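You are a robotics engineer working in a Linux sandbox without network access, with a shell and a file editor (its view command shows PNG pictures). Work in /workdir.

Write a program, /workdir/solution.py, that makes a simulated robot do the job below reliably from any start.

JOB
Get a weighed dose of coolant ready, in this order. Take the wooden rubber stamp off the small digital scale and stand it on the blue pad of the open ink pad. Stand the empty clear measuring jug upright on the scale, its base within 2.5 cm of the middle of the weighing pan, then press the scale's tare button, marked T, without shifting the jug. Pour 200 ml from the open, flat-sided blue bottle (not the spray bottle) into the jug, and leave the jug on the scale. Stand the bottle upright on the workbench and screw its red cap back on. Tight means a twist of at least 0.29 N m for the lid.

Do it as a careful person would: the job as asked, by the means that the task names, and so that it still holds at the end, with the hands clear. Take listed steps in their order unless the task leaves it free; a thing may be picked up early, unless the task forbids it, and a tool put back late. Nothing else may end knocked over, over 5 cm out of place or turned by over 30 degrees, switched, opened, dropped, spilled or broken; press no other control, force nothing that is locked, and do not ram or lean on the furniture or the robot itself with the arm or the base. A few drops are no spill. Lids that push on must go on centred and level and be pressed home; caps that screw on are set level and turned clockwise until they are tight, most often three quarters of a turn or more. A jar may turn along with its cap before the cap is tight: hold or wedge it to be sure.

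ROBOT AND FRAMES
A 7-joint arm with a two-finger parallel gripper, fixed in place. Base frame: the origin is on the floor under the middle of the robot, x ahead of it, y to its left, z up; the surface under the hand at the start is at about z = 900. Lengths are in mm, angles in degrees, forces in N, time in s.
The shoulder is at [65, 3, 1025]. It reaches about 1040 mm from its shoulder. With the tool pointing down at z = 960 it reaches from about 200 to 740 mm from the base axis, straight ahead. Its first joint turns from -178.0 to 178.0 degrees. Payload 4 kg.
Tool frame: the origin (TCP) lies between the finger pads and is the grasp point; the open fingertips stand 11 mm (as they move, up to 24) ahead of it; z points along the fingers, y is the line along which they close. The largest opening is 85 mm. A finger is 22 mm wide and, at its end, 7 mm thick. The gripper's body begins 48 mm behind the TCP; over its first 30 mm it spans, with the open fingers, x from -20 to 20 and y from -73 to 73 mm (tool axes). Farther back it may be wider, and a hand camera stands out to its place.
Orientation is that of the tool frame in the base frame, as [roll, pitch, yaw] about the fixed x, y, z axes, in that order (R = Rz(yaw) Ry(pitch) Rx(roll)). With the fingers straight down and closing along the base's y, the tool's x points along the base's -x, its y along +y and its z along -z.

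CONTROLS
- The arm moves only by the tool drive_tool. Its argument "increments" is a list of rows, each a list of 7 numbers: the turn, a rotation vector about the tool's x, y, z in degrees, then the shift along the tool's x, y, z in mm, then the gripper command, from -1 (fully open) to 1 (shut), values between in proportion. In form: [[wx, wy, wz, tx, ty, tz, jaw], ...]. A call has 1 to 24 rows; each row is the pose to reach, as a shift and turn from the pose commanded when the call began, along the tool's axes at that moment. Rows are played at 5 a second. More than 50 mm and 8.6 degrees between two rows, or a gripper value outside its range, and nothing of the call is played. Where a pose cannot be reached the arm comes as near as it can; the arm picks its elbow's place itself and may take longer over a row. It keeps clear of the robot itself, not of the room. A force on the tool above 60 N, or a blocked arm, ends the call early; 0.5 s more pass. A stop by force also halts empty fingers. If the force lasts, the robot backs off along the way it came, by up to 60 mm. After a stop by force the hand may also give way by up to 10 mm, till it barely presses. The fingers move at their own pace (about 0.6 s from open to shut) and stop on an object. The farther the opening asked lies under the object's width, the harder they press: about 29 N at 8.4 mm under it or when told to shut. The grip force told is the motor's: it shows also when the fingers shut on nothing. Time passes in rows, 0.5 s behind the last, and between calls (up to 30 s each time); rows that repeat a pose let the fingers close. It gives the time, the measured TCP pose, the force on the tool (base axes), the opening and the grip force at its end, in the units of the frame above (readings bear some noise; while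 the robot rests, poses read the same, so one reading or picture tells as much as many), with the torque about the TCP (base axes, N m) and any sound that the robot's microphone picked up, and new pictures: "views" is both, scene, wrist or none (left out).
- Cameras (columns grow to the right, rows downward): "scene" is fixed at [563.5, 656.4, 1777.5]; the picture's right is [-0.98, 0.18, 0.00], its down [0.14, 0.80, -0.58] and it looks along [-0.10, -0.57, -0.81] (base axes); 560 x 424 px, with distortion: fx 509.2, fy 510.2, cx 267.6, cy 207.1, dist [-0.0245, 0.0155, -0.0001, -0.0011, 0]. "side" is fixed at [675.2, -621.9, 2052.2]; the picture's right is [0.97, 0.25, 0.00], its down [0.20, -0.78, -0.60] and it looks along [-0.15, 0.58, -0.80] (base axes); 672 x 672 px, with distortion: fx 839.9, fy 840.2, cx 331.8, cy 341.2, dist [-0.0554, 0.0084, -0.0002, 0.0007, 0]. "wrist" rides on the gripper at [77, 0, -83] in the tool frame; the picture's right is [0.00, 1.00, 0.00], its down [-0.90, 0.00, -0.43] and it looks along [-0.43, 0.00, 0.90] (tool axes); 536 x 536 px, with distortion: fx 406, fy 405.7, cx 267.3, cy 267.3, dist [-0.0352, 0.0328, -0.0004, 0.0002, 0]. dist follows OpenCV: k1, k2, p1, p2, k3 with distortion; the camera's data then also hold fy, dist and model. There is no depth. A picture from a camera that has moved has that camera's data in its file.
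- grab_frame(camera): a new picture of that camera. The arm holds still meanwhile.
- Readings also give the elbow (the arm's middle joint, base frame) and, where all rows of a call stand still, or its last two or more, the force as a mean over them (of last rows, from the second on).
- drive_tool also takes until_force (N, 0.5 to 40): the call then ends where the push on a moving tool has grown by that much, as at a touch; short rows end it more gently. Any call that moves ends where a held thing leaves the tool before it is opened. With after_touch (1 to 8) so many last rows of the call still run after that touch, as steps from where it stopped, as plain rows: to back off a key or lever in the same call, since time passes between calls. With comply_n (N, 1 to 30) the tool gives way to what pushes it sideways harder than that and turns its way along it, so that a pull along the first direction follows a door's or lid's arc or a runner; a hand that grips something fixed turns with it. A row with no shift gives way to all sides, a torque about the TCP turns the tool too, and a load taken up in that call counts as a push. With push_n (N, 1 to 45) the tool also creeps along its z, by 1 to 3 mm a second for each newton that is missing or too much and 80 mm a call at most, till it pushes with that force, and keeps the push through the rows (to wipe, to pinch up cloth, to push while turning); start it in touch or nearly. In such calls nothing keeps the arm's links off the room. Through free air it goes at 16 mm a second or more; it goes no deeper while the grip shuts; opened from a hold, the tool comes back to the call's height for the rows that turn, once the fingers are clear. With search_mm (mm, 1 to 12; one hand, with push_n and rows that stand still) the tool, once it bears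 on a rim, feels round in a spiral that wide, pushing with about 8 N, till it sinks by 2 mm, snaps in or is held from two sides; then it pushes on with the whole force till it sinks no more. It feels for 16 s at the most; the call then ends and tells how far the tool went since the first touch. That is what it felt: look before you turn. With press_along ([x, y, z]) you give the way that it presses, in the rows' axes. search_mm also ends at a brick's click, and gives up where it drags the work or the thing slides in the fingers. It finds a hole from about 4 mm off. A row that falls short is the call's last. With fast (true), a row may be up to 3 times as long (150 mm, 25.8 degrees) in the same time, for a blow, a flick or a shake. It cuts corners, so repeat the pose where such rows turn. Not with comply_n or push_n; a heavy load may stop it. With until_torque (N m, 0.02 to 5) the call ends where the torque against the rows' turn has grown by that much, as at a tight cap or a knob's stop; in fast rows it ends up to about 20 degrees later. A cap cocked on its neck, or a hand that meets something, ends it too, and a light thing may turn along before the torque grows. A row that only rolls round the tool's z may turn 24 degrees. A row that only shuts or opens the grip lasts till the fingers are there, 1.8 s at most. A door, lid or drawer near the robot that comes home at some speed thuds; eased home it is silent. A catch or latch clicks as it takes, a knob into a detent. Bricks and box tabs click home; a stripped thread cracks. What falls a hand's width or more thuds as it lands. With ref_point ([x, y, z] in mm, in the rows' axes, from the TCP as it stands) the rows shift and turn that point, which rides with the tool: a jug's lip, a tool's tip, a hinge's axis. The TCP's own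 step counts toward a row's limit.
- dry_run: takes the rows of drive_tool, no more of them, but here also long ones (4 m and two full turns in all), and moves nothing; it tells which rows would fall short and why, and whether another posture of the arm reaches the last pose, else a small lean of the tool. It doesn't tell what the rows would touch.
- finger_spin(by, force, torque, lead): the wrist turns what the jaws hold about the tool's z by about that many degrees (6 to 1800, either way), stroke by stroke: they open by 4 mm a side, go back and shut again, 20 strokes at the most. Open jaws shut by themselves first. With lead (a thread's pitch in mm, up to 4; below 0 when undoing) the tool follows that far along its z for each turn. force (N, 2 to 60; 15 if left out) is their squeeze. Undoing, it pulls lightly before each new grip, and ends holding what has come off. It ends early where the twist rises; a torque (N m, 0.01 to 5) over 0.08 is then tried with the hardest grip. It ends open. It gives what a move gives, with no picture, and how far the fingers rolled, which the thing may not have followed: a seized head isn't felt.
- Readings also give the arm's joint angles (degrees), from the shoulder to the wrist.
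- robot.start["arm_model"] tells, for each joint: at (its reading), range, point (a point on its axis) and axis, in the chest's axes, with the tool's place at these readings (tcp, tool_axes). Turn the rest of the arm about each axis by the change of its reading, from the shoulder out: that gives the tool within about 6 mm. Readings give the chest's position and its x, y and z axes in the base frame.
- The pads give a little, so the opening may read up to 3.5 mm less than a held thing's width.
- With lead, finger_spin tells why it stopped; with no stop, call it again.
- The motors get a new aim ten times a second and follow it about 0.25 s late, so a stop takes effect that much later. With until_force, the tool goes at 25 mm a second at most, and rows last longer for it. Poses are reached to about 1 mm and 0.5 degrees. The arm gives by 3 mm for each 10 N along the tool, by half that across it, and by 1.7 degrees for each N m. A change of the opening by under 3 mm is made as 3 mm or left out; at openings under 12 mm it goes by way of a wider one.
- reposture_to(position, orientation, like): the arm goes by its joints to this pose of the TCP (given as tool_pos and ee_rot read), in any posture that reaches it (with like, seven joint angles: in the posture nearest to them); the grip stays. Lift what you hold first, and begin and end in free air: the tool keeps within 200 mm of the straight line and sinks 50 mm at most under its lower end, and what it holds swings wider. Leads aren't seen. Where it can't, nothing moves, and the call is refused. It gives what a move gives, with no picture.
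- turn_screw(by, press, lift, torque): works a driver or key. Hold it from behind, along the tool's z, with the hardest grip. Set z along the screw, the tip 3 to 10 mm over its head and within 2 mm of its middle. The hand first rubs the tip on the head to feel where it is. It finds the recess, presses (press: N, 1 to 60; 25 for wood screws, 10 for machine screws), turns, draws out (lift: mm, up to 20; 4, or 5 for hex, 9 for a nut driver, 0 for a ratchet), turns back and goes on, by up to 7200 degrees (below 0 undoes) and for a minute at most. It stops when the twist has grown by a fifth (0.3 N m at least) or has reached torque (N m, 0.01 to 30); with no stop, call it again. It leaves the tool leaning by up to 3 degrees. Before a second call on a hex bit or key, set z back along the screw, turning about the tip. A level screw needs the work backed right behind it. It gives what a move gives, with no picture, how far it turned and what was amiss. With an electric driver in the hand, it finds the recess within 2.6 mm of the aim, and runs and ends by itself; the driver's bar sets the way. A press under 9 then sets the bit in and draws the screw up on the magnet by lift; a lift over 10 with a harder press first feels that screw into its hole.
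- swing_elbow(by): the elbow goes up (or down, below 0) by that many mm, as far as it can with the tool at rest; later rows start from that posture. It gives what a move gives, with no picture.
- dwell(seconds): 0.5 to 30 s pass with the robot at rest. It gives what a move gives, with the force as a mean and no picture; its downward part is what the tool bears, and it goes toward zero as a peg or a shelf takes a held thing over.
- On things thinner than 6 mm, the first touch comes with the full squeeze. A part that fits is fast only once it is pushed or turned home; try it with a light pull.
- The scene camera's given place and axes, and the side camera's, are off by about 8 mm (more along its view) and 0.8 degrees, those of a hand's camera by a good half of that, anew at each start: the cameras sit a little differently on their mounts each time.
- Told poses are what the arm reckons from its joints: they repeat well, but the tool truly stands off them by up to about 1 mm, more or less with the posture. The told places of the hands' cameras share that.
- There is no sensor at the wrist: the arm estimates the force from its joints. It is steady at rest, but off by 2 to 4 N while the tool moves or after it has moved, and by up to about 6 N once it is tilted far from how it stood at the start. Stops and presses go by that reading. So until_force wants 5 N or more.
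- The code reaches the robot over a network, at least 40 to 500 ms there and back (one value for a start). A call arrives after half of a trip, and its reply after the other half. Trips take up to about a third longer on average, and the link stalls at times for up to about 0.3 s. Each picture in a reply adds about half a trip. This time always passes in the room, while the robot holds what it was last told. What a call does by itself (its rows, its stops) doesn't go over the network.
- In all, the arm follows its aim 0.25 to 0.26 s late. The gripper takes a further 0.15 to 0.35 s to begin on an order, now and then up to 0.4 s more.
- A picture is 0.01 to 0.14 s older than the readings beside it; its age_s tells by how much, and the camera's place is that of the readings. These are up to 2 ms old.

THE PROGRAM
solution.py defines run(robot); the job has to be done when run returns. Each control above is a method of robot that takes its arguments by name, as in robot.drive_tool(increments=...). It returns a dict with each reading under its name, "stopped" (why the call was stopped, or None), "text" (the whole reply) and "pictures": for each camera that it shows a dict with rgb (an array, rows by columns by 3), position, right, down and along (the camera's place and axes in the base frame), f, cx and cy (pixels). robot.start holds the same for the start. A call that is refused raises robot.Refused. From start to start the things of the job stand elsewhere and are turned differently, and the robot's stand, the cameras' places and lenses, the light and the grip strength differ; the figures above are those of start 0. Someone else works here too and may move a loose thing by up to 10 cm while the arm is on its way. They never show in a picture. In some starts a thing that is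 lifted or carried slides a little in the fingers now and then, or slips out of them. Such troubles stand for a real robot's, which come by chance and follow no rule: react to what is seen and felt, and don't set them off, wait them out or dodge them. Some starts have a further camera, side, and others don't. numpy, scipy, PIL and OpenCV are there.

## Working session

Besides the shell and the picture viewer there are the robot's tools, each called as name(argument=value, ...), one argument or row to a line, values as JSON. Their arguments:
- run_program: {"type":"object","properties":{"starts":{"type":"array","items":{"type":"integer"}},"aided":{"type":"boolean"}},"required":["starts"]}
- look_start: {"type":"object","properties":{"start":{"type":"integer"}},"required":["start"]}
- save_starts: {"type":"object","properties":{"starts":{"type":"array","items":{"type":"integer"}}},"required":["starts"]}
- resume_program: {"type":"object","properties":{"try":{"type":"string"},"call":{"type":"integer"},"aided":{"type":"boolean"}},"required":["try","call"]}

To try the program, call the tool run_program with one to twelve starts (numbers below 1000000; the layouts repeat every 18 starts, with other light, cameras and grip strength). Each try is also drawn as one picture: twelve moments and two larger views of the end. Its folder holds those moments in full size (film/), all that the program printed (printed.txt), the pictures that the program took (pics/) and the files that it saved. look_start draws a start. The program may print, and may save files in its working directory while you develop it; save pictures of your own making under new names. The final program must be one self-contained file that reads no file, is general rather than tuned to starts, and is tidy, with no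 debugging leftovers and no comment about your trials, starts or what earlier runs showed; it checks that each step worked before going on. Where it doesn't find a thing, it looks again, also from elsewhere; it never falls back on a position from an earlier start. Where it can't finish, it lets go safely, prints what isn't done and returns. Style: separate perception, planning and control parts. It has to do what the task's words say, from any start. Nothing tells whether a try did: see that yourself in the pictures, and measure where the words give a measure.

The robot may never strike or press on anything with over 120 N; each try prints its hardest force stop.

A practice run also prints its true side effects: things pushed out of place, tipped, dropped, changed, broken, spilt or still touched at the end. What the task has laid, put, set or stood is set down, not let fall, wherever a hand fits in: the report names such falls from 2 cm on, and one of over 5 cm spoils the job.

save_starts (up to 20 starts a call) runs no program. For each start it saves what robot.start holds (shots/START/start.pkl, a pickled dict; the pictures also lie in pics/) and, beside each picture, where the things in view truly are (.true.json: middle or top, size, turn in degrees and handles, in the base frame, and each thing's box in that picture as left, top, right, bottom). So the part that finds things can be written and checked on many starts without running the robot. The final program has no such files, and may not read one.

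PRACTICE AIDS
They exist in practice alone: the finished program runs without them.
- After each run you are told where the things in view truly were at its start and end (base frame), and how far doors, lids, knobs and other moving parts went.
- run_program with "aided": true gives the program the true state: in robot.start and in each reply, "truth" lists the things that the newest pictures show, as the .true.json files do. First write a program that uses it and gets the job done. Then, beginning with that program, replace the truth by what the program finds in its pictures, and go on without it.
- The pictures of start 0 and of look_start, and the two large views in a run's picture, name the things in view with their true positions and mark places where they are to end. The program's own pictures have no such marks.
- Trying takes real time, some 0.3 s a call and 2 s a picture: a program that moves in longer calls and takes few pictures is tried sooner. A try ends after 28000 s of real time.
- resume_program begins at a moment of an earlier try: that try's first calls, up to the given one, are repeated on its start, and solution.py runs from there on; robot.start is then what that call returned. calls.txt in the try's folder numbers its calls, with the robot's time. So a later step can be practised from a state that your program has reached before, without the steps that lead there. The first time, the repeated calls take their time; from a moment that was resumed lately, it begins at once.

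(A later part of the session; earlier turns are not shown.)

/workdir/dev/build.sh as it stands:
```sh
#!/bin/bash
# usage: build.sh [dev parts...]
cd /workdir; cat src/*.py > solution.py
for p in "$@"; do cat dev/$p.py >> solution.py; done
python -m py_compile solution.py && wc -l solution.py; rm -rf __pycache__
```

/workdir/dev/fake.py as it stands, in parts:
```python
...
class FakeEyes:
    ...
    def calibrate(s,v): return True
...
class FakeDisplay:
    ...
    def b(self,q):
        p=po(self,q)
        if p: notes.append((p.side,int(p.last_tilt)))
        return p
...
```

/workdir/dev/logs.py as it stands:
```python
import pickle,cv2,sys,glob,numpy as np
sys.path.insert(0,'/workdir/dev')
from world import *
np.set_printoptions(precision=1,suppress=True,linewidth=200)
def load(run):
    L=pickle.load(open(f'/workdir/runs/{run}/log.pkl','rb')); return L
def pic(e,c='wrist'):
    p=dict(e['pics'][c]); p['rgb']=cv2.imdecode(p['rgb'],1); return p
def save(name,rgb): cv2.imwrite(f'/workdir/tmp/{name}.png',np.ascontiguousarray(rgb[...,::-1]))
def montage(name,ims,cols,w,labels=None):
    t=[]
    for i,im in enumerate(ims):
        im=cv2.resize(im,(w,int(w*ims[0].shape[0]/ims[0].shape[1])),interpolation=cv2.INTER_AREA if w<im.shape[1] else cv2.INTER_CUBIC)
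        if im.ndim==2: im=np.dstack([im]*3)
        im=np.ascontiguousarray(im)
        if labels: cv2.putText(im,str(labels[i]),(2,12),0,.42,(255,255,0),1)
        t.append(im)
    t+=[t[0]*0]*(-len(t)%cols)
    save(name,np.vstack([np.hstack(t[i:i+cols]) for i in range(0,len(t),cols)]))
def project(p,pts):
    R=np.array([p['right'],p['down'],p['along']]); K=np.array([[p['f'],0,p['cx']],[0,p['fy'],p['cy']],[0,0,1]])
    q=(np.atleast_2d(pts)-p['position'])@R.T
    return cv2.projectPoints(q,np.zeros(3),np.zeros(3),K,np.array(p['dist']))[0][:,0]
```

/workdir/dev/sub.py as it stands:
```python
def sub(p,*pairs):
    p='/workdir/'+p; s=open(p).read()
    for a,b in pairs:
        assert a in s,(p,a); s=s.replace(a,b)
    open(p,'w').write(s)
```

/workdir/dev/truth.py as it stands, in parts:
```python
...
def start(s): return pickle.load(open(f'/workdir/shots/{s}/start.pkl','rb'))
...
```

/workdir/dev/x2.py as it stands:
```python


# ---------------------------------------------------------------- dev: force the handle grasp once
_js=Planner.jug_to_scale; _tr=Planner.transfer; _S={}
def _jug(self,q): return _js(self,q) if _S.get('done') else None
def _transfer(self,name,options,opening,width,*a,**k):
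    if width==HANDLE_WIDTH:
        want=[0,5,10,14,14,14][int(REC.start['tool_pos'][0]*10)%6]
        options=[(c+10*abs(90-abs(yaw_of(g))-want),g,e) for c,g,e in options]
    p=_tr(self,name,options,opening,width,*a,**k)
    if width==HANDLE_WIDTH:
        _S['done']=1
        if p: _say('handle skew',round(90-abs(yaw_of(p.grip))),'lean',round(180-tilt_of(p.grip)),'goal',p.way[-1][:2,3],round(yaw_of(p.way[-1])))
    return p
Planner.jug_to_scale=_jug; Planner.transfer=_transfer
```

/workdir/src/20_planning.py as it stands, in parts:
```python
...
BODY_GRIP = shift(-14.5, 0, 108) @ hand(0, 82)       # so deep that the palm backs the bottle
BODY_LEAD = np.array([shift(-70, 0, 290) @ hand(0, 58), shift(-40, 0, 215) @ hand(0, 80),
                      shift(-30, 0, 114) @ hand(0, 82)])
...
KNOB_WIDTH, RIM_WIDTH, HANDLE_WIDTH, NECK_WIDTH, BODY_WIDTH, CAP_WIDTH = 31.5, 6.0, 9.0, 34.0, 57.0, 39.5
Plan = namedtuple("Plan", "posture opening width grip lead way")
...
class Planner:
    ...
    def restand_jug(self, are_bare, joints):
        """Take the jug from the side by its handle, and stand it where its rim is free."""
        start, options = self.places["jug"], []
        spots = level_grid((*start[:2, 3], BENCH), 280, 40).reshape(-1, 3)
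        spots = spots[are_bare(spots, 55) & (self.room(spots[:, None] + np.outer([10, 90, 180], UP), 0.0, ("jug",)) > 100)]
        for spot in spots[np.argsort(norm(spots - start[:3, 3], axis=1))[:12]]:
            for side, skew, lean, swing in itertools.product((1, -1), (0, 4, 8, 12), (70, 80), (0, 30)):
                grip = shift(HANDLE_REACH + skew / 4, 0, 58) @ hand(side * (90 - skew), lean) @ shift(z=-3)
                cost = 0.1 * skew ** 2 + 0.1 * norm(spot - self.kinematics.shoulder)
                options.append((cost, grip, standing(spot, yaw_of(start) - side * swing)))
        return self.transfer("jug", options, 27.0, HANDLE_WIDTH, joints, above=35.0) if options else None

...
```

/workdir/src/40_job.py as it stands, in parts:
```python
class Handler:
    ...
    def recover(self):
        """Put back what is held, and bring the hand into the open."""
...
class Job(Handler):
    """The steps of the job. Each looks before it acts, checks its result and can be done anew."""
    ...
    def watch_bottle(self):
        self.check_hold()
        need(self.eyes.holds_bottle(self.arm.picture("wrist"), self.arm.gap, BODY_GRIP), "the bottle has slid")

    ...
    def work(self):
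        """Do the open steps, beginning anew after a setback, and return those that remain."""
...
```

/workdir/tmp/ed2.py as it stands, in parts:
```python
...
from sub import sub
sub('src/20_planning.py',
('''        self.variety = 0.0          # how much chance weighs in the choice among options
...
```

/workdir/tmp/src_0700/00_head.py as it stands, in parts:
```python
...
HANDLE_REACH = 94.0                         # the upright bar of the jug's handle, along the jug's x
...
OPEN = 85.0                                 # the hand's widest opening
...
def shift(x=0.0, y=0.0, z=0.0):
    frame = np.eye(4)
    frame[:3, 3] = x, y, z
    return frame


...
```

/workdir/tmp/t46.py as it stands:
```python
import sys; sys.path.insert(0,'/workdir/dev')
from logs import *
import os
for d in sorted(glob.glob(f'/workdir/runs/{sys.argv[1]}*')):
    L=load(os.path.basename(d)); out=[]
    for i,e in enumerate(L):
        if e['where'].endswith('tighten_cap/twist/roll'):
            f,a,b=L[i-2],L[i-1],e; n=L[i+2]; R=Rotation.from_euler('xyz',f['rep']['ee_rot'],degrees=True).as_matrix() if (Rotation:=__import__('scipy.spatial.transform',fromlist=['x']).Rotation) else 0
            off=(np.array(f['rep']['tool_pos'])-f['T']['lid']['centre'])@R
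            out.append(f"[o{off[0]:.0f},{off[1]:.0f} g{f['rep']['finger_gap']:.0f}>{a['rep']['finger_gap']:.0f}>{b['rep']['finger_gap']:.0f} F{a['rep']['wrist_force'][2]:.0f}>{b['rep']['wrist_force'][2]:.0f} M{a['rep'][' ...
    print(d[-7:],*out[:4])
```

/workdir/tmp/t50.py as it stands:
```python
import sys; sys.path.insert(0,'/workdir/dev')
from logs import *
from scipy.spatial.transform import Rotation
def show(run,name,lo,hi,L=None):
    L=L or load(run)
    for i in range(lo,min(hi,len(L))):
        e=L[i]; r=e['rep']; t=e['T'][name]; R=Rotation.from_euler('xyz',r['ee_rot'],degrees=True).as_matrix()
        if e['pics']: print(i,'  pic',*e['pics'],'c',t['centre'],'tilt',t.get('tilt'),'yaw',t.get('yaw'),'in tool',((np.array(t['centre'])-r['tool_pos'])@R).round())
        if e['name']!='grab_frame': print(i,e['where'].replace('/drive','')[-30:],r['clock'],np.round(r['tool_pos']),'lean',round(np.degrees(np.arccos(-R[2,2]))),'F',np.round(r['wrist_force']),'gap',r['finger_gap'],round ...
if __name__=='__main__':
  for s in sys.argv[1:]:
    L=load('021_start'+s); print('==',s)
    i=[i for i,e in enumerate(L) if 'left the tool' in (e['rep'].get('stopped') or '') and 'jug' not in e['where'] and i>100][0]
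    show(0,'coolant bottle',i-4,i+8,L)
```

```bash
cd /workdir && (python tmp/t48.py 0 > tmp/o0.txt 2>&1 & python tmp/t48.py 1 > tmp/o1.txt 2>&1; wait); cat tmp/o0.txt tmp/o1.txt
```

```text
s20 [396. -12.] 706 ['handle', 0, 'skew', 12, 'lean', 70, 'then', True] 2
(0, 0) [403. -30.] 774 ['handle', 0, 'skew', 12, 'lean', 70, 'then', True] 1
(0, 14) [418. -19.] 793 ['rim', 3] 1
(2, 0) [406.   5.] 721 FAIL 3
(2, 10) [393. -43.] 688 ['handle', 0, 'skew', 12, 'lean', 70, 'then', True] 2
(2, 18) [393.  -9.] 704 FAIL 19
(2, 30) [425.  -4.] 734 ['rim', 2] 2
(2, 39) [406.  -4.] 717 FAIL 3
(10, 16) [411. -21.] 824 ['rim', 4] 1
(10, 22) [403. -16.] 819 FAIL 1
(10, 25) [408.   9.] 837 FAIL 1
(10, 29) [400. -22.] 813 FAIL 1
(12, 23) [392. -17.] 655 ['handle', 0, 'skew', 8, 'lean', 70, 'then', True] 1
(12, 39) [413. -32.] 670 ['handle', 0, 'skew', 12, 'lean', 70, 'then', True] 1
(14, 32) [ 338. -218.] 542 ['rim', 3] 40
(16, 5) [391.  23.] 717 ['handle', 0, 'skew', 8, 'lean', 80, 'then', True] 2
(16, 16) [391. -16.] 698 ['handle', 0, 'skew', 4, 'lean', 70, 'then', True] 1
(16, 17) [402. -16.] 708 ['handle', 0, 'skew', 8, 'lean', 70, 'then', True] 1
(16, 20) [410.   9.] 727 ['handle', 0, 'skew', 12, 'lean', 70, 'then', True] 6
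(16, 22) [428.  16.] 746 ['rim', 1] 6
(16, 39) [400.  26.] 725 ['handle', 1, 'skew', 12, 'lean', 70, 'then', True] 16
(7, 21) [397.   5.] 770 ['handle', 0, 'skew', 4, 'lean', 70, 'then', True] 1
(7, 30) [410.  -6.] 771 ['handle', 0, 'skew', 0, 'lean', 70, 'then', True] 1
(7, 38) [409.  21.] 790 ['handle', 0, 'skew', 0, 'lean', 70, 'then', True] 1
(9, 28) [427.   1.] 779 ['rim', 3] 23
(9, 29) [394. -16.] 743 ['handle', 0, 'skew', 8, 'lean', 70, 'then', True] 2
```

```bash
cd /workdir && python - <<'E'
import sys; sys.path.insert(0,'dev')
from sub import sub
sub('src/20_planning.py',
('''(0, 4, 8, 12), (70, 80), (0, 30)):
                grip = shift(HANDLE_REACH + skew / 4, 0, 58)''','''(0, 4, 8, 12), (54, 66, 78), (0, 30)):
                grip = shift(HANDLE_REACH + skew / 4, 0, 54)'''))
E
(python tmp/t48.py 0 > tmp/o0.txt 2>&1 & python tmp/t48.py 1 > tmp/o1.txt 2>&1; wait); cat tmp/o0.txt tmp/o1.txt
```

```text
s20 [396. -12.] 706 ['handle', 0, 'skew', 12, 'lean', 54, 'then', True] 4
(0, 0) [403. -30.] 774 ['handle', 0, 'skew', 12, 'lean', 66, 'then', True] 1
(0, 14) [418. -19.] 793 ['rim', 3] 1
(2, 0) [406.   5.] 721 FAIL 3
(2, 10) [393. -43.] 688 ['handle', 0, 'skew', 12, 'lean', 66, 'then', True] 2
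(2, 18) [393.  -9.] 704 ['handle', 0, 'skew', 12, 'lean', 54, 'then', True] 1
(2, 30) [425.  -4.] 734 ['rim', 2] 2
(2, 39) [406.  -4.] 717 FAIL 3
(10, 16) [411. -21.] 824 ['rim', 4] 1
(10, 22) [403. -16.] 819 FAIL 1
(10, 25) [408.   9.] 837 FAIL 1
(10, 29) [400. -22.] 813 FAIL 1
(12, 23) [392. -17.] 655 ['handle', 0, 'skew', 8, 'lean', 66, 'then', True] 1
(12, 39) [413. -32.] 670 ['handle', 0, 'skew', 12, 'lean', 66, 'then', True] 1
(14, 32) [ 338. -218.] 542 ['rim', 1] 19
(16, 5) [391.  23.] 717 ['handle', 0, 'skew', 8, 'lean', 54, 'then', True] 1
(16, 16) [391. -16.] 698 ['handle', 0, 'skew', 4, 'lean', 66, 'then', True] 1
(16, 17) [402. -16.] 708 ['handle', 0, 'skew', 8, 'lean', 66, 'then', True] 1
(16, 20) [410.   9.] 727 ['handle', 0, 'skew', 12, 'lean', 54, 'then', True] 5
(16, 22) [428.  16.] 746 ['rim', 1] 7
(16, 39) [400.  26.] 725 ['handle', 0, 'skew', 8, 'lean', 54, 'then', True] 2
(7, 21) [397.   5.] 770 ['handle', 0, 'skew', 0, 'lean', 54, 'then', True] 1
(7, 30) [410.  -6.] 771 ['handle', 0, 'skew', 0, 'lean', 54, 'then', True] 1
(7, 38) [409.  21.] 790 ['handle', 0, 'skew', 0, 'lean', 66, 'then', True] 1
(9, 28) [427.   1.] 779 ['rim', 3] 20
(9, 29) [394. -16.] 743 ['handle', 0, 'skew', 8, 'lean', 66, 'then', True] 2
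```

```bash
cd /workdir && sed -i 's/want=\[0,5,10,14,14,14\]/want=[0,4,8,12,12,12]/' dev/x2.py && sed -n 228,236p runs/021_start36/calls.txt | cut -c1-150; sed -n 262,268p runs/021_start37/calls.txt | cut -c1-150; cat > dev/x3.py <<'E'


# ---------------------------------------------------------------- dev: go on from a logged moment with the bottle in hand
def dev_run(robot):
    import glob
    J=Job(robot)
    for f in sorted(glob.glob('/workdir/runs/021*/log.pkl')):
        L=_pk.load(open(f,'rb'))
        I=[i for i,e in enumerate(L) if abs(e['rep']['clock']-robot.start['clock'])<3 and norm(np.subtract(e['rep']['tool_pos'],robot.start['tool_pos']))<8]
        if I: break
    print(f,I,robot.start.get('stopped'),robot.start['finger_gap'])
    J.eyes.calibrate([{**e['pics']['wrist'],'rgb':cv2.imdecode(e['pics']['wrist']['rgb'],1)} for e in L if e['where'].startswith('survey') and 'wrist' in e['pics']][:9])
    J.places.update(L[I[0]]['places']); J.first_places=next(e['places'] for e in L if e['where'].startswith('move_stamp')); J.surveyed=J.tared=True
    J.cameras=['wrist','scene']; J.arm.jaw=1.0; REC.T.update(L[I[0]]['T'])
    J.held='bottle',Plan(None,OPEN,BODY_WIDTH,BODY_GRIP,BODY_LEAD,[]); b=J.places['bottle']
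    J.way_back=[partial(J.arm.move,b@k) for k in BODY_LEAD]+[J.release,partial(J.lower,b@BODY_GRIP)]
    g=max(i for i in range(I[0]+1) if L[i]['where'].endswith('take/move/drive'))
    J.way_back+=[partial(J.arm.repose,np.array(e['rep']['joint angles'])) for e in L[g:I[0]] if e['name']!='grab_frame']
    try: J.watch_bottle()
    except Setback as s: print('seen:',s)
    J.recover(); print(J.work())
E
python dev/fake.py 0 2 5 9 14 2>&1 | tail; dev/build.sh rec watch quick x2
```

```text
228 507.6 s grab_frame
229 513.9 s drive_tool
230 515.5 s drive_tool
231 517.5 s drive_tool
232 519.4 s drive_tool
233 520.7 s dwell
234 522.8 s drive_tool
235 524.2 s dwell
236 525.8 s drive_tool
262 536.6 s dwell
263 540.0 s drive_tool
264 542.5 s reposture_to
265 543.7 s dwell
266 545.7 s drive_tool
267 546.8 s dwell
268 548.4 s drive_tool
Setback: 'FakeEyes' object has no attribute 'holds_bottle'.
Setback: 'FakeEyes' object has no attribute 'holds_bottle'.
Setback: 'FakeEyes' object has no attribute 'holds_bottle'.
Setback: 'FakeEyes' object has no attribute 'holds_bottle'.
Setback: 'FakeEyes' object has no attribute 'holds_bottle'.
Not done: pour the dose and stand the bottle on the bench.
Not done: screw the cap on.
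Not done: tighten the cap.
Not done: check the result.
== 14 time 640 worst (20, 'arm', 17, 389) ['restand bottle', (1, 89), (1, 89), (1, 89), (1, 89), (1, 89), (1, 89), (1, 89), (1, 89)] {'bottle': 452} 0 cpu 9
1978 solution.py
```

run_program(
  starts=[20,36,37,39,43,45],
  aided=true,
)

```text
start 20: the program ran to its end; ended at 603 s after 310 calls; force stops 0; side effects: none; picture: runs/022_start20/film.png
truly, at the start (base frame, mm): rubber stamp middle [208.0, -378.0, 957.0], turned -45.0 degrees; ink top [478.0, -458.0, 914.0], turned -8.0 degrees; measuring jug middle [684.0, -275.0, 972.0], turned -45.0 degrees; bench scale pan top [208.0, -378.0, 918.0], turned -135.0 degrees; bench scale tare button middle [96.0, -343.0, 919.0], slid to -0.0 (shut 0.0, open 2.0); coolant bottle middle [287.0, -205.0, 1011.0], turned 65.0 degrees; workbench top top [372.0, -471.0, 900.0], turned -135.0 degrees; bench scale middle [195.0, -365.0, 909.0], turned -135.0 degrees; lid middle [389.0, -78.0, 911.0], turned -45.0 degrees; ink pad middle [483.0, -422.0, 908.0], turned -8.0 degrees
truly, at the end (base frame, mm): rubber stamp middle [480.0, -461.0, 953.0], turned -1.0 degrees; ink top [478.0, -458.0, 914.0], turned -8.0 degrees; measuring jug middle [196.0, -390.0, 990.0], turned -132.0 degrees; bench scale pan top [208.0, -378.0, 918.0], turned -135.0 degrees; coolant bottle middle [303.0, -205.0, 1011.0], turned 7.0 degrees; workbench top top [372.0, -471.0, 900.0], turned -135.0 degrees
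truly, parts that move: bench scale tare button slides from 0 (shut) to 2 (open) mm: -0 at the start, -0 to 1.7 on the way, -0 at the end; press lever turns from 0 (shut) to 80 (open) degrees: -0 at the start, -0 to -0 on the way, -0 at the end; press ram slides from 0 (shut) to 69 (open) mm: 0 at the start, 0 to 0 on the way, 0 at the end; folder bending handle turns from 0 (shut) to 100 (open) degrees: -0 at the start, -0 to -0 on the way, -0 at the end; folder clamp turns from 0 (shut) to 80 (open) degrees: 80 at the start, 80 to 80 on the way, 80 at the end; middle workbench drawer slides from 0 (shut) to 445 (open) mm: 0 at the start, 0 to 0 on the way, 0 at the end; degreaser bottle trigger turns from 0 (shut) to 20 (open) degrees: -0 at the start, -0 to -0 on the way, -0 at the end; middle right parts cabinet drawer slides from 0 (shut) to 125 (open) mm: 0 at the start, 0 to 0 on the way, 0 at the end
    51 survey {'scale': 3.2, 'pad': 4.6, 'stamp': 3.0, 'bottle': 3.2, 'cap': 3.6, 'jug': 4.0, 'folder': [-134.0, 493.0], 'spray': [404.0, -157.0]} mount [  3.5  -0.3 -13.6]
    95 handle skew 12 lean 54 goal [ 676.  -381.6] -75
Setback: the jug is not in the fingers as it should be.
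    128 locate jug moved 90 error [2.  1.4 0. ] tilt 0
Setback: not where it was: the jug.
    165 locate jug moved 2 error [3.7 2.3 0. ] tilt 0
The scale shows -1 g.
    533 dabs 3 turns 257-(275) 263+(4) 263-(49) 263-(50) 263-(50) 264+(1) 264-(50) 264-(50) 264+(7) 264+(1) 264-(50) 264+(1) 264+(1)
Setback: the cap does not get tight.
    580 dabs 3 turns 257-(275) 263+(4) 263-(49) 263-(50) 263-(50) 264+(1) 264-(50) 264-(50) 264+(7) 264+(1) 264-(50) 264+(1) 264+(1) 264+(1) 264+(4) 264+(1)
calls 311 pictures 82 clock 602.4 real 1134 cpu 41

start 36: the program ran to its end; ended at 380 s after 162 calls; force stops 0; side effects: stamp tipped; picture: runs/022_start36/film.png
truly, at the start (base frame, mm): rubber stamp middle [464.0, -70.0, 957.0], turned 0.0 degrees; ink top [736.0, 27.0, 914.0], turned 1.0 degrees; measuring jug middle [752.0, 316.0, 972.0], turned 0.0 degrees; bench scale pan top [464.0, -70.0, 918.0], turned -90.0 degrees; bench scale tare button middle [360.0, -125.0, 919.0], slid to -0.0 (shut 0.0, open 2.0); coolant bottle middle [432.0, 174.0, 1011.0], turned 97.0 degrees; workbench top top [646.0, -20.0, 900.0], turned -90.0 degrees; bench scale middle [446.0, -70.0, 909.0], turned -90.0 degrees; lid middle [380.0, 270.0, 911.0], turned 0.0 degrees
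truly, at the end (base frame, mm): rubber stamp middle [688.0, -81.0, 916.0], turned 50.0 degrees; ink top [736.0, 27.0, 914.0], turned 1.0 degrees; measuring jug middle [752.0, 316.0, 972.0], turned 0.0 degrees; bench scale pan top [464.0, -70.0, 918.0], turned -90.0 degrees; bench scale tare button middle [360.0, -125.0, 919.0], slid to -0.0 (shut 0.0, open 2.0); coolant bottle middle [432.0, 174.0, 1011.0], turned 97.0 degrees; workbench top top [646.0, -20.0, 900.0], turned -90.0 degrees; ink pad middle [736.0, 63.0, 908.0], turned 1.0 degrees; sponge middle [746.0, -220.0, 916.0]; bench scale middle [446.0, -70.0, 909.0], turned -90.0 degrees; degreaser bottle middle [876.0, -220.0, 1012.0], turned -160.0 degrees; degreaser bottle trigger middle [905.0, -210.0, 1080.0], turned to -0.0 degrees (shut 0.0, open 20.0); middle workbench drawer middle [517.0, -20.0, 777.0], slid to 0.0 (shut 0.0, open 445.0); sanding block middle [626.0, -380.0, 915.0], turned 80.0 degrees; thick steel plate middle [426.0, -360.0, 901.0], turned 91.0 degrees
truly, parts that move: bench scale tare button slides from 0 (shut) to 2 (open) mm: -0 at the start, -0 to -0 on the way, -0 at the end; folder bending handle turns from 0 (shut) to 100 (open) degrees: -0 at the start, -0 to -0 on the way, -0 at the end; folder clamp turns from 0 (shut) to 80 (open) degrees: 80 at the start, 80 to 80 on the way, 80 at the end; press lever turns from 0 (shut) to 80 (open) degrees: -0 at the start, -0 to -0 on the way, -0 at the end; degreaser bottle trigger turns from 0 (shut) to 20 (open) degrees: -0 at the start, -0 to -0 on the way, -0 at the end; middle workbench drawer slides from 0 (shut) to 445 (open) mm: 0 at the start, 0 to 0 on the way, 0 at the end
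    63 survey {'scale': 2.2, 'pad': 1.6, 'stamp': 1.6, 'bottle': 2.1, 'cap': 1.5, 'jug': 3.8, 'folder': [-134.0, 491.0], 'spray': [402.0, -156.0]} mount [-6.4  3.4 -2.6]
Setback: the arm was stopped (stopped in row 9: the held thing left the tool; the commanded pose is now the measured one).
    167 locate stamp moved 0 error [-10.   88.2   1. ] tilt 89
Setback: the stamp is not to be seen.
    227 locate stamp moved 0 error [-10.   88.2   1. ] tilt 89
Setback: the stamp is not to be seen.
    273 locate stamp moved 74 error [-20.1  14.4   1. ] tilt 89
Setback: not where it was: the stamp.
    292 locate stamp moved 1 error [-19.7  13.8   1. ] tilt 89
Setback: the stamp is not in the fingers as it should be.
    320 locate stamp moved 1 error [-20.4  14.8   1. ] tilt 89
Setback: the stamp is not in the fingers as it should be.
    344 locate stamp moved 28 error [-3.4 -7.5  1. ] tilt 89
Setback: not where it was: the stamp.
    369 locate stamp moved 21 error [-3.8 13.4  1. ] tilt 89
Setback: not where it was: the stamp.
Not done: stand the stamp on the ink pad.
Not done: stand the jug on the scale.
Not done: tare the scale.
Not done: pour the dose and stand the bottle on the bench.
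Not done: screw the cap on.
Not done: tighten the cap.
Not done: check the result.
calls 163 pictures 60 clock 379.5 real 619 cpu 38

start 37: the program ran to its end; ended at 412 s after 207 calls; force stops 0; side effects: none; picture: runs/022_start37/film.png
truly, at the start (base frame, mm): rubber stamp middle [414.0, -20.0, 957.0], turned 0.0 degrees; ink top [833.0, -35.0, 914.0], turned 6.0 degrees; measuring jug middle [629.0, 142.0, 972.0], turned 0.0 degrees; bench scale pan top [414.0, -20.0, 918.0], turned -90.0 degrees; bench scale tare button middle [310.0, -75.0, 919.0], slid to -0.0 (shut 0.0, open 2.0); coolant bottle middle [307.0, 223.0, 1011.0], turned 94.0 degrees; workbench top top [596.0, 30.0, 900.0], turned -90.0 degrees; bench scale middle [396.0, -20.0, 909.0], turned -90.0 degrees; thick steel plate middle [376.0, -310.0, 901.0], turned 91.0 degrees; sanding block middle [576.0, -330.0, 915.0], turned 80.0 degrees
truly, at the end (base frame, mm): rubber stamp middle [833.0, -37.0, 953.0], turned 4.0 degrees; ink top [833.0, -35.0, 914.0], turned 6.0 degrees; measuring jug middle [427.0, -22.0, 990.0], turned 1.0 degrees; bench scale pan top [414.0, -20.0, 918.0], turned -90.0 degrees; bench scale tare button middle [310.0, -75.0, 919.0], slid to -0.0 (shut 0.0, open 2.0); coolant bottle middle [358.0, 200.0, 1011.0], turned 130.0 degrees; workbench top top [596.0, 30.0, 900.0], turned -90.0 degrees
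truly, parts that move: bench scale tare button slides from 0 (shut) to 2 (open) mm: -0 at the start, -0 to 1.7 on the way, -0 at the end; folder bending handle turns from 0 (shut) to 100 (open) degrees: -0 at the start, -0 to -0 on the way, -0 at the end; folder clamp turns from 0 (shut) to 80 (open) degrees: 80 at the start, 80 to 80 on the way, 80 at the end; press lever turns from 0 (shut) to 80 (open) degrees: -0 at the start, -0 to -0 on the way, -0 at the end; degreaser bottle trigger turns from 0 (shut) to 20 (open) degrees: -0 at the start, -0 to -0 on the way, -0 at the end; middle workbench drawer slides from 0 (shut) to 445 (open) mm: 0 at the start, 0 to 0 on the way, 0 at the end; left workbench drawer slides from 0 (shut) to 445 (open) mm: 0 at the start, 0 to 0 on the way, 0 at the end
    54 survey {'scale': 0.5, 'pad': 1.4, 'bottle': 0.8, 'cap': 1.2, 'jug': 0.4, 'folder': [-134.0, 493.0], 'stamp': 0.5, 'spray': [403.0, -156.0]} mount [ 2.3 -0.8 -7.4]
    104 handle skew 12 lean 54 goal [574.6 141.9] 0
Setback: not where it was: the jug.
    144 locate jug moved 54 error [ 2.2 -1.   0. ] tilt 0
Setback: not where it was: the jug.
    156 locate jug moved 72 error [ 0.2 -2.8  0. ] tilt 0
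The scale shows -1 g.
    389 dabs 1 turns 253-(274) 258+(3) 259+(2) 260+(4)
calls 208 pictures 63 clock 411.2 real 803 cpu 39

start 39: the program ran to its end; ended at 501 s after 248 calls; force stops 1, the hardest at 60 N; side effects: none; picture: runs/022_start39/film.png
truly, at the start (base frame, mm): rubber stamp middle [414.0, 180.0, 957.0], turned 0.0 degrees; ink top [759.0, 164.0, 914.0], turned 5.0 degrees; measuring jug middle [632.0, 359.0, 972.0], turned 0.0 degrees; bench scale pan top [414.0, 180.0, 918.0], turned -90.0 degrees; bench scale tare button middle [310.0, 125.0, 919.0], slid to -0.0 (shut 0.0, open 2.0); coolant bottle middle [415.0, 361.0, 1011.0], turned 37.0 degrees; workbench top top [596.0, 230.0, 900.0], turned -90.0 degrees; bench scale middle [396.0, 180.0, 909.0], turned -90.0 degrees; thick steel plate middle [376.0, -110.0, 901.0], turned 91.0 degrees
truly, at the end (base frame, mm): rubber stamp middle [764.0, 163.0, 953.0], turned 5.0 degrees; ink top [759.0, 164.0, 914.0], turned 5.0 degrees; measuring jug middle [429.0, 178.0, 990.0], turned -3.0 degrees; bench scale pan top [414.0, 180.0, 918.0], turned -90.0 degrees; bench scale tare button middle [310.0, 125.0, 919.0], slid to -0.0 (shut 0.0, open 2.0); coolant bottle middle [443.0, 358.0, 1011.0], turned -23.0 degrees; workbench top top [596.0, 230.0, 900.0], turned -90.0 degrees
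truly, parts that move: bench scale tare button slides from 0 (shut) to 2 (open) mm: -0 at the start, -0 to 1.7 on the way, -0 at the end; degreaser bottle trigger turns from 0 (shut) to 20 (open) degrees: -0 at the start, -0 to -0 on the way, -0 at the end; folder bending handle turns from 0 (shut) to 100 (open) degrees: -0 at the start, -0 to -0 on the way, -0 at the end; folder clamp turns from 0 (shut) to 80 (open) degrees: 80 at the start, 80 to 80 on the way, 80 at the end; middle workbench drawer slides from 0 (shut) to 445 (open) mm: 0 at the start, 0 to 0 on the way, 0 at the end; fleece wheel turns from 0 (shut) to 360 (open) degrees: 0 at the start, 0 to 0 on the way, 0 at the end; deburring machine switch turns from 0 (shut) to 90 (open) degrees: 0 at the start, 0 to 0 on the way, 0 at the end; right workbench drawer slides from 0 (shut) to 445 (open) mm: 0 at the start, 0 to 0 on the way, 0 at the end
    56 survey {'scale': 0.6, 'pad': 3.1, 'stamp': 1.2, 'bottle': 1.3, 'cap': 1.9, 'jug': 1.6, 'folder': [-134.0, 493.0]} mount [ 3.5 -2.6 -0.9]
    101 handle skew 4 lean 54 goal [577.9 360.6] 0
Setback: not where it was: the jug.
    138 locate jug moved 41 error [0.6 2.9 0. ] tilt 0
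Setback: the arm was stopped (the force on the tool passed its limit at 60 N (the readings are from after the stop); the commanded pose is now the measured one).
    282 locate bottle moved 22 error [-1.2  1.   0. ] tilt 0
The scale shows -1 g.
    480 dabs 6 turns 253-(259) 260+(6) 260+(4) 261+(5)
calls 249 pictures 63 clock 500.7 real 1001 cpu 41

start 43: the program ran to its end; ended at 426 s after 210 calls; force stops 0; side effects: none; picture: runs/022_start43/film.png
truly, at the start (base frame, mm): rubber stamp middle [314.0, 80.0, 957.0], turned 0.0 degrees; ink top [651.0, 118.0, 914.0], turned 58.0 degrees; measuring jug middle [650.0, 515.0, 972.0], turned 0.0 degrees; bench scale pan top [314.0, 80.0, 918.0], turned -90.0 degrees; bench scale tare button middle [210.0, 25.0, 919.0], slid to -0.0 (shut 0.0, open 2.0); coolant bottle middle [316.0, 380.0, 1011.0], turned 72.0 degrees; workbench top top [496.0, 130.0, 900.0], turned -90.0 degrees; lid middle [230.0, 420.0, 911.0], turned 0.0 degrees; folder bending handle middle [277.0, 570.0, 962.0], turned to -0.0 degrees (shut 0.0, open 100.0); folder clamp middle [487.0, 570.0, 1064.0], turned to 80.0 degrees (shut 0.0, open 80.0); bench scale middle [296.0, 80.0, 909.0], turned -90.0 degrees
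truly, at the end (base frame, mm): rubber stamp middle [654.0, 117.0, 953.0], turned 65.0 degrees; ink top [651.0, 118.0, 914.0], turned 58.0 degrees; measuring jug middle [330.0, 79.0, 990.0], turned 0.0 degrees; bench scale pan top [314.0, 80.0, 918.0], turned -90.0 degrees; bench scale tare button middle [210.0, 25.0, 919.0], slid to -0.0 (shut 0.0, open 2.0); coolant bottle middle [341.0, 354.0, 1011.0], turned -32.0 degrees; workbench top top [496.0, 130.0, 900.0], turned -90.0 degrees
truly, parts that move: bench scale tare button slides from 0 (shut) to 2 (open) mm: -0 at the start, -0 to 1.7 on the way, -0 at the end; folder bending handle turns from 0 (shut) to 100 (open) degrees: -0 at the start, -0 to -0 on the way, -0 at the end; folder clamp turns from 0 (shut) to 80 (open) degrees: 80 at the start, 80 to 80 on the way, 80 at the end; degreaser bottle trigger turns from 0 (shut) to 20 (open) degrees: -0 at the start, -0 to -0 on the way, -0 at the end; middle right parts cabinet drawer slides from 0 (shut) to 125 (open) mm: 0 at the start, 0 to 0 on the way, 0 at the end; bottom right parts cabinet drawer slides from 0 (shut) to 125 (open) mm: 0 at the start, 0 to 0 on the way, 0 at the end; top right parts cabinet drawer slides from 0 (shut) to 125 (open) mm: 0 at the start, 0 to 0 on the way, 0 at the end; bottom middle parts cabinet drawer slides from 0 (shut) to 125 (open) mm: 0 at the start, 0 to 0 on the way, 0 at the end
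    56 survey {'scale': 1.1, 'pad': 2.9, 'stamp': 1.6, 'bottle': 0.6, 'cap': 1.3, 'jug': 3.1, 'folder': [-133.0, 493.0]} mount [-1.  -2.9 -7. ]
    102 handle skew 12 lean 66 goal [594.1 397.4] 0
Setback: not where it was: the jug.
    147 locate jug moved 60 error [0.4 1.6 0. ] tilt 0
The scale shows -1 g.
    405 dabs 1 turns 259-(262) 260+(2) 260+(2) 261+(34)
calls 211 pictures 60 clock 425.3 real 850 cpu 37

start 45: the program ran to its end; ended at 486 s after 235 calls; force stops 0; side effects: none; picture: runs/022_start45/film.png
truly, at the start (base frame, mm): rubber stamp middle [378.0, 208.0, 957.0], turned 45.0 degrees; ink top [470.0, 430.0, 914.0], turned 20.0 degrees; measuring jug middle [310.0, 727.0, 972.0], turned 45.0 degrees; bench scale pan top [378.0, 208.0, 918.0], turned -45.0 degrees; bench scale tare button middle [343.0, 95.0, 919.0], slid to -0.0 (shut 0.0, open 2.0); coolant bottle middle [240.0, 286.0, 1011.0], turned 56.0 degrees; workbench top top [471.0, 372.0, 900.0], turned -45.0 degrees; bench scale middle [365.0, 195.0, 909.0], turned -45.0 degrees; thick steel plate middle [556.0, -24.0, 901.0], turned 136.0 degrees
truly, at the end (base frame, mm): rubber stamp middle [469.0, 431.0, 953.0], turned 15.0 degrees; ink top [470.0, 430.0, 914.0], turned 20.0 degrees; measuring jug middle [388.0, 217.0, 990.0], turned 45.0 degrees; bench scale pan top [378.0, 208.0, 918.0], turned -45.0 degrees; bench scale tare button middle [343.0, 95.0, 919.0], slid to -0.0 (shut 0.0, open 2.0); coolant bottle middle [289.0, 364.0, 1011.0], turned -19.0 degrees; workbench top top [471.0, 372.0, 900.0], turned -45.0 degrees
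truly, parts that move: bench scale tare button slides from 0 (shut) to 2 (open) mm: -0 at the start, -0 to 1.5 on the way, -0 at the end; folder bending handle turns from 0 (shut) to 100 (open) degrees: -0 at the start, -0 to -0 on the way, -0 at the end; folder clamp turns from 0 (shut) to 80 (open) degrees: 80 at the start, 80 to 80 on the way, 80 at the end; degreaser bottle trigger turns from 0 (shut) to 20 (open) degrees: -0 at the start, -0 to -0 on the way, -0 at the end; middle workbench drawer slides from 0 (shut) to 445 (open) mm: 0 at the start, 0 to 0 on the way, 0 at the end; top right parts cabinet drawer slides from 0 (shut) to 125 (open) mm: 0 at the start, 0 to 0 on the way, 0 at the end; middle right parts cabinet drawer slides from 0 (shut) to 125 (open) mm: 0 at the start, 0 to 0 on the way, 0 at the end; bottom right parts cabinet drawer slides from 0 (shut) to 125 (open) mm: 0 at the start, 0 to 0 on the way, 0 at the end
    67 survey {'scale': 2.6, 'pad': 1.5, 'stamp': 2.0, 'bottle': 1.2, 'cap': 1.9, 'jug': 2.1, 'folder': [-133.0, 492.0], 'spray': [403.0, -157.0]} mount [-4.  -1.3  2.8]
    110 handle skew 12 lean 66 goal [378.1 676.4] 15
Setback: the jug is not in the fingers as it should be.
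    144 locate jug moved 135 error [0.1 0.3 0. ] tilt 0
Setback: not where it was: the jug.
    193 locate jug moved 17 error [-2.6  0.9  0. ] tilt 0
The scale shows -1 g.
    464 dabs 5 turns 255-(263) 260+(3) 259+(2) 260+(12)
calls 233 pictures 64 clock 485.3 real 951 cpu 40
```

```bash
cd /workdir && sed -i 's/    def held_cap(s,\*a): return F.P\[.cap.\]/&\n    def holds_bottle(s,*a): return True/' dev/fake.py && python - <<'E' 2>&1 | cut -c1-190
import sys; sys.path.insert(0,'tmp')
from t50 import *
L=load('022_start36')
i=[i for i,e in enumerate(L) if 'left the tool' in (e['rep'].get('stopped') or '')][0]
show(0,'rubber stamp',i-6,i+10,L)
ims=[pic(e)['rgb'] for e in L[i:] if 'wrist' in e['pics']][:3]
L=load('022_start39')
i=[i for i,e in enumerate(L) if 'limit' in (e['rep'].get('stopped') or '')][0]
show(0,'coolant bottle',i-12,i+14,L)
ims+=[pic(e)['rgb'] for e in L[:i] if 'wrist' in e['pics']][-1:]
montage('m',ims,4,400)
E
python tmp/t46.py 022 | cut -c1-260
```

```text
26   pic wrist c [464.0, -70.0, 957.0] tilt 0 yaw 0.0 in tool [ -3.   0. 134.]
27 sfer/take/come_up/advance/move 88.9 [ 453.  -71. 1026.] lean 12 F [0. 0. 0.] gap 65.3 0 
28   pic wrist c [464.0, -70.0, 957.0] tilt 0 yaw 0.0 in tool [-3. -1. 70.]
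29 move_stamp/transfer/take/feel 92.4 [462. -71. 982.] lean 12 F [ 0. -1. -0.] gap 65.3 0 
30 /transfer/take/grip/hold_still 94.6 [462. -71. 982.] lean 12 F [ 0. -1.  0.] gap 31.3 28 
31 move_stamp/transfer/take/move 96.0 [ 462.  -71. 1020.] lean 12 F [ 0.  1. -2.] gap 31.3 28 
32 ve_stamp/transfer/advance/move 98.6 [ 678.    7. 1041.] lean 12 F [ 0. -1. -1.] gap 0.0 22  row 9: the held thing left the tool; th
33 recover/wait 99.9 [ 678.    7. 1041.] lean 12 F [-0. -0. -0.] gap 0.0 23 
34 ecover/go_back/grip/hold_still 101.8 [ 678.    7. 1041.] lean 12 F [-0. -0. -0.] gap 65.3 0 
35 recover/go_back/rise_to/move 103.2 [ 678.    7. 1101.] lean 12 F [-1.  0. -1.] gap 65.3 0 
36 ate/visit/travel/follow/repose 104.9 [ 612.    7. 1268.] lean 22 F [ 0.  0. -1.] gap 65.3 0 
37 locate/visit/grip/hold_still 106.6 [ 612.    7. 1267.] lean 22 F [-0.  0. -0.] gap 85.2 0 
38   pic wrist c [688.0, -81.0, 916.0] tilt 89 yaw 50.0 in tool [-60.  89. 353.]
39 ate/visit/travel/follow/repose 111.6 [ 589. -102. 1244.] lean 35 F [ 2.  2. -1.] gap 85.2 0 
40   pic wrist c [688.0, -81.0, 916.0] tilt 89 yaw 50.0 in tool [-123.   62.  314.]
41 ate/visit/travel/follow/repose 115.4 [ 584.  -41. 1230.] lean 17 F [ 0.  1. -1.] gap 85.2 0 
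105 e/come_up/travel/follow/repose 220.8 [ 351.  348. 1199.] lean 39 F [-2.  3.  1.] gap 85.1 0 
106 e/come_up/travel/follow/repose 222.7 [ 348.  362. 1190.] lean 58 F [-1.  2. -2.] gap 85.1 0 
107   pic wrist c [418.0, 361.0, 1011.0] tilt 0 yaw 0.0 in tool [-115.    1.  154.]
108 pour/take/come_up/advance/move 224.8 [ 378.  361. 1115.] lean 80 F [-1.  2. -2.] gap 85.1 0 
109   pic wrist c [418.0, 361.0, 1011.0] tilt 0 yaw 0.0 in tool [-95.  -0.  58.]
110 pour/take/feel 230.0 [ 390.  360. 1014.] lean 82 F [ 0.  3. -4.] gap 85.1 0 
111 pour/take/feel 231.4 [ 405.  360. 1008.] lean 82 F [ 1.  2. -3.] gap 85.1 0 
112 pour/take/grip/hold_still 233.6 [ 405.  361. 1008.] lean 82 F [-0.  1. -3.] gap 57.2 31 
113 pour/take/move 235.5 [ 405.  360. 1118.] lean 82 F [ -1.   2. -11.] gap 57.2 31 
114 pour/follow/repose 238.3 [ 471.  396. 1169.] lean 66 F [ -2.   2. -12.] gap 57.2 31 
115 pour/follow/repose 242.1 [ 571.  -61. 1342.] lean 60 F [ -2.   3. -10.] gap 57.2 31 
116 pour/follow/repose 245.8 [ 364. -532. 1238.] lean 57 F [ -2.   2. -11.] gap 57.2 31 
117 pour/follow/repose 247.6 [ 443. -402. 1200.] lean 55 F [-3.  0. -7.] gap 60.5 25 on the tool passed its limit at 60 N (th
118 recover/wait 248.7 [ 443. -402. 1200.] lean 55 F [-3.  0. -7.] gap 60.5 28 
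119 recover/go_back/repose 250.7 [ 364. -532. 1237.] lean 57 F [ -2.   2. -12.] gap 57.6 30 
120 recover/go_back/repose 254.5 [ 572.  -60. 1340.] lean 60 F [ -1.   3. -10.] gap 57.6 30 
121 recover/go_back/repose 258.4 [ 472.  395. 1168.] lean 66 F [ -0.   3. -12.] gap 57.6 29 
122 recover/go_back/repose 261.1 [ 405.  361. 1117.] lean 82 F [  2.   2. -13.] gap 57.6 30 
123 recover/go_back/lower/move 262.6 [ 406.  362. 1056.] lean 82 F [  0.   2. -10.] gap 57.2 31 
124 recover/go_back/lower/feel 266.1 [ 406.  361. 1027.] lean 83 F [ 1.  3. -8.] gap 57.2 30  row 14: the force on the tool changed b
125 recover/go_back/lower/feel 267.3 [ 406.  361. 1027.] lean 83 F [ 0.  2. -8.] gap 57.2 30  row 3: the force on the tool changed by
126 o_back/release/grip/hold_still 269.8 [ 406.  361. 1027.] lean 83 F [ 1.  3. -3.] gap 84.8 0 
127 recover/go_back/move 270.9 [ 389.  359. 1014.] lean 82 F [ 2.  2. -3.] gap 84.8 0 
128 recover/go_back/move 272.3 [ 379.  361. 1116.] lean 79 F [-0.  3. -3.] gap 84.8 0 
129 recover/go_back/move 273.9 [ 348.  362. 1190.] lean 58 F [ 1.  2. -2.] gap 84.8 0 
130 ate/visit/travel/follow/repose 276.3 [ 351.  334. 1223.] lean 38 F [-1.  2. -2.] gap 84.8 0 
start20 [o2,1 g14>15>14 F44>5 M0.06>0.04 q4 L6 B0] [o2,1 g14>0>17 F42>45 M-0.08>0.18 q50 L6 B6] [o3,-0 g14>11>17 F43>46 M0.05>-0.09 q50 L15 B15] [o3,-1 g14>0>17 F44>44 M-0.06>0.26 q50 L10 B10]
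start36
start37 [o-1,1 g14>16>14 F42>5 M0.06>0.10 q2 L5 B0] [o-1,1 g14>16>14 F42>4 M0.05>0.09 q2 L1 B0] [o-0,2 g14>16>14 F42>5 M0.00>-0.03 q4 L1 B0]
start39 [o1,-2 g14>14>14 F35>4 M-0.01>0.05 q6 L7 B0] [o0,1 g14>15>14 F35>4 M-0.14>-0.15 q4 L0 B0] [o1,-0 g14>14>14 F34>4 M0.12>-0.05 q5 L1 B0]
start43 [o1,-0 g14>15>14 F39>3 M-0.04>-0.06 q2 L2 B0] [o1,-1 g14>15>14 F40>4 M-0.13>0.08 q2 L0 B0] [o1,-0 g14>0>13 F38>5 M0.14>0.01 q34 L4 B3]
start45 [o0,2 g14>15>14 F40>2 M-0.10>-0.07 q3 L5 B0] [o-0,2 g14>15>14 F40>2 M-0.09>-0.08 q2 L-1 B0] [o1,1 g14>15>14 F40>0 M0.06>0.07 q12 L0 B-1]
```

View /workdir/tmp/m.png

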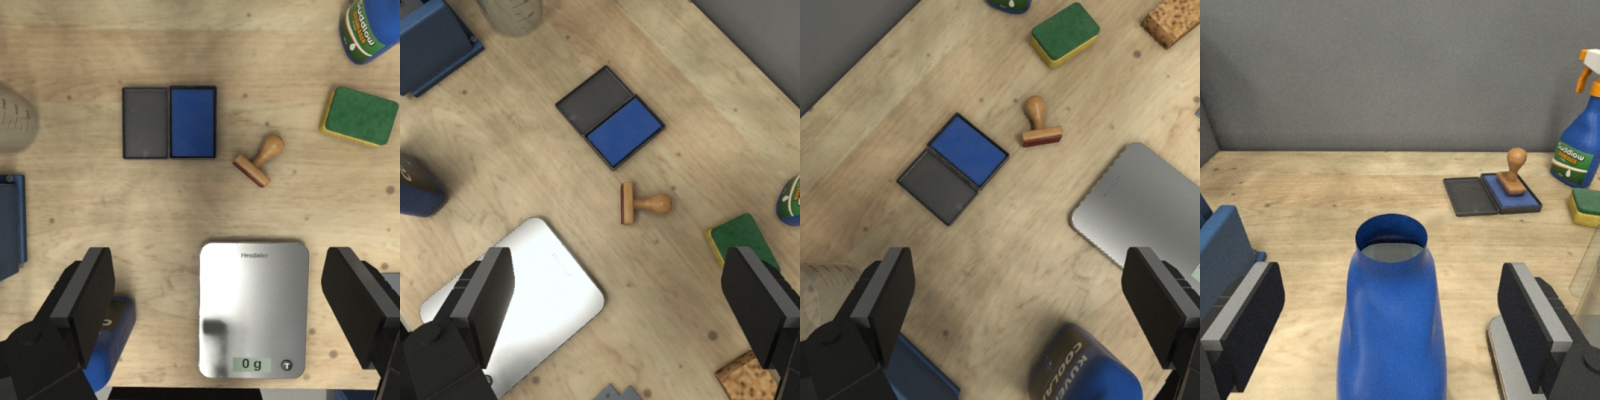

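```bash
cd /workdir && ls runs/022_start39/film; python - <<'E' 2>&1 | cut -c1-190
import sys; sys.path.insert(0,'tmp')
from t50 import *
L=load('022_start39')
ims=[pic(L[0],c)['rgb'] for c in L[0]['pics'] if c!='wrist']
S=[e for e in L if e['where'].startswith('survey') and 'wrist' in e['pics']]
S=sorted(S,key=lambda e:e['rep']['tool_pos'][1])
ims=[pic(S[0])['rgb'],pic(S[1])['rgb']]+ims
montage('m',ims,4,450)
for k,t in L[-1]['T'].items(): print(k,{a:b for a,b in t.items() if a in('centre','top','size','foot_top_z','yaw')})
E
grep "pour/" runs/022_start39/trace.txt | grep repost | sed 's/F\[.*q\[/q[/' | cut -c1-150
```

```text
00_0s.png
01_34s.png
02_73s.png
03_92s.png
04_118s.png
05_152s.png
06_195s.png
07_246s.png
08_309s.png
09_342s.png
10_423s.png
11_501s.png
rubber stamp {'centre': [764.0, 163.0, 953.0], 'size': [62.0, 32.0, 78.0], 'yaw': 5.0, 'foot_top_z': [914.0, 992.0]}
ink {'top': [759.0, 164.0, 914.0], 'size': [96.0, 58.0], 'yaw': 5.0}
measuring jug {'centre': [429.0, 178.0, 990.0], 'size': [173.0, 120.0, 145.0], 'yaw': -3.0, 'foot_top_z': [918.0, 1063.0]}
bench scale pan {'top': [414.0, 180.0, 918.0], 'size': [146.0, 140.0], 'yaw': -90.0}
bench scale tare button {'centre': [310.0, 125.0, 919.0]}
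coolant bottle {'centre': [443.0, 358.0, 1011.0], 'size': [117.0, 58.0, 223.0], 'yaw': -23.0, 'foot_top_z': [900.0, 1123.0]}
workbench top {'top': [596.0, 230.0, 900.0], 'size': [1888.0, 668.0], 'yaw': -90.0}
bench scale {'centre': [396.0, 180.0, 909.0], 'size': [170.0, 220.0, 18.0], 'yaw': -90.0, 'foot_top_z': [900.0, 918.0]}
thick steel plate {'centre': [376.0, -110.0, 901.0], 'size': [240.0, 160.0, 3.0], 'yaw': 91.0, 'foot_top_z': [900.0, 903.0]}
degreaser bottle trigger {'centre': [855.0, 40.0, 1080.0]}
lid {'centre': [443.0, 358.0, 1116.0], 'size': [40.0, 40.0, 22.0], 'yaw': -145.0, 'foot_top_z': [1105.0, 1127.0]}
folder bending handle {'centre': [377.0, 670.0, 962.0]}
folder clamp {'centre': [587.0, 670.0, 1064.0]}
sponge {'centre': [696.0, 30.0, 916.0]}
ink pad {'centre': [756.0, 200.0, 908.0], 'size': [110.0, 144.0, 16.0], 'yaw': 5.0, 'foot_top_z': [900.0, 916.0]}
degreaser bottle {'centre': [826.0, 30.0, 1012.0], 'size': [99.0, 52.0, 225.0], 'yaw': -160.0, 'foot_top_z': [900.0, 1125.0]}
middle workbench drawer {'centre': [467.0, 230.0, 777.0]}
sanding block {'centre': [576.0, -130.0, 915.0], 'size': [110.0, 62.0, 30.0], 'yaw': 80.0, 'foot_top_z': [900.0, 930.0]}
deburring machine plug {'centre': [935.0, -250.0, 1060.0], 'size': [36.0, 40.0, 43.0], 'yaw': -90.0, 'foot_top_z': [1040.0, 1080.0]}
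deburring machine cord {'centre': [740.0, -283.0, 919.0]}
fleece wheel {'centre': [456.0, -585.0, 1035.0]}
deburring machine switch {'centre': [374.0, -445.0, 963.0]}
right workbench drawer {'centre': [467.0, -342.0, 777.0]}
89 pour/restand/transfer/take/come_up/travel/follow/repose 194.7 repost p[400.6, 342.7, 1230.2] q[43, 17, -2, 53, -1, 98, 7]  miss 2
104 pour/take/come_up/travel/follow/repose 218.6 repost p[370.9, 346.1, 1208.1] q[65, 14, 7, 64, 18, 93, -52]  miss 3
105 pour/take/come_up/travel/follow/repose 220.8 repost p[350.7, 348.2, 1199.0] q[79, 11, 5, 79, 37, 86, -80]  miss 4
106 pour/take/come_up/travel/follow/repose 222.7 repost p[347.6, 361.6, 1190.1] q[88, 8, 2, 98, 60, 78, -102]  miss 2
114 pour/follow/repose 238.3 repost p[471.1, 396.0, 1168.9] q[77, 22, 5, 90, 70, 71, -104]  miss 2
115 pour/follow/repose 242.1 repost p[571.0, -61.0, 1341.6] q[59, -9, 40, 87, 50, 57, -45]  miss 5
116 pour/follow/repose 245.8 repost p[364.3, -532.0, 1238.1] q[50, -42, 81, 83, 32, 45, 13]  miss 1
117 pour/follow/repose 247.6 repost p[442.8, -402.4, 1199.6] q[56, -46, 75, 92, 30, 46, 27] ['stops so far: 1, the hardest at 60 N', 'stopped: the for
134 pour/take/come_up/travel/follow/repose 286.7 repost p[385.6, 312.1, 1221.1] q[63, 9, -1, 73, 30, 88, -50] ['stops so far: 1, the hardest at 60 N']
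135 pour/take/come_up/travel/follow/repose 290.0 repost p[370.6, 365.1, 1189.9] q[78, 10, -5, 96, 61, 78, -101] ['stops so far: 1, the hardest at 60 N
143 pour/follow/repose 305.4 repost p[560.0, 404.6, 1247.8] q[68, 29, 6, 66, 65, 75, -94] ['stops so far: 1, the hardest at 60 N'] miss 2
144 pour/follow/repose 308.8 repost p[531.6, 184.3, 1345.1] q[61, -3, 18, 80, 41, 63, -42] ['stops so far: 1, the hardest at 60 N'] miss 5
145 pour/follow/repose 312.3 repost p[477.2, -0.4, 1342.5] q[65, -36, 41, 95, 18, 51, 9] ['stops so far: 1, the hardest at 60 N'] miss 0
146 pour/follow/repose 315.7 repost p[390.1, 36.1, 1111.4] q[82, -61, 63, 118, 12, 52, 56] ['stops so far: 1, the hardest at 60 N'] miss 0
159 pour/go_back/repose 334.0 repost p[477.1, -0.2, 1341.9] q[65, -36, 41, 94, 18, 51, 9] ['stops so far: 1, the hardest at 60 N'] miss 1
160 pour/go_back/repose 338.2 repost p[532.7, 183.9, 1343.6] q[65, -4, 22, 80, 41, 62, -42] ['stops so far: 1, the hardest at 60 N'] miss 1
161 pour/go_back/repose 341.8 repost p[560.3, 404.1, 1248.1] q[68, 29, 6, 66, 64, 74, -93] ['stops so far: 1, the hardest at 60 N'] miss 0
162 pour/go_back/repose 345.0 repost p[429.1, 361.3, 1117.5] q[86, 25, 8, 117, 91, 75, -141] ['stops so far: 1, the hardest at 60 N'] miss 0
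```

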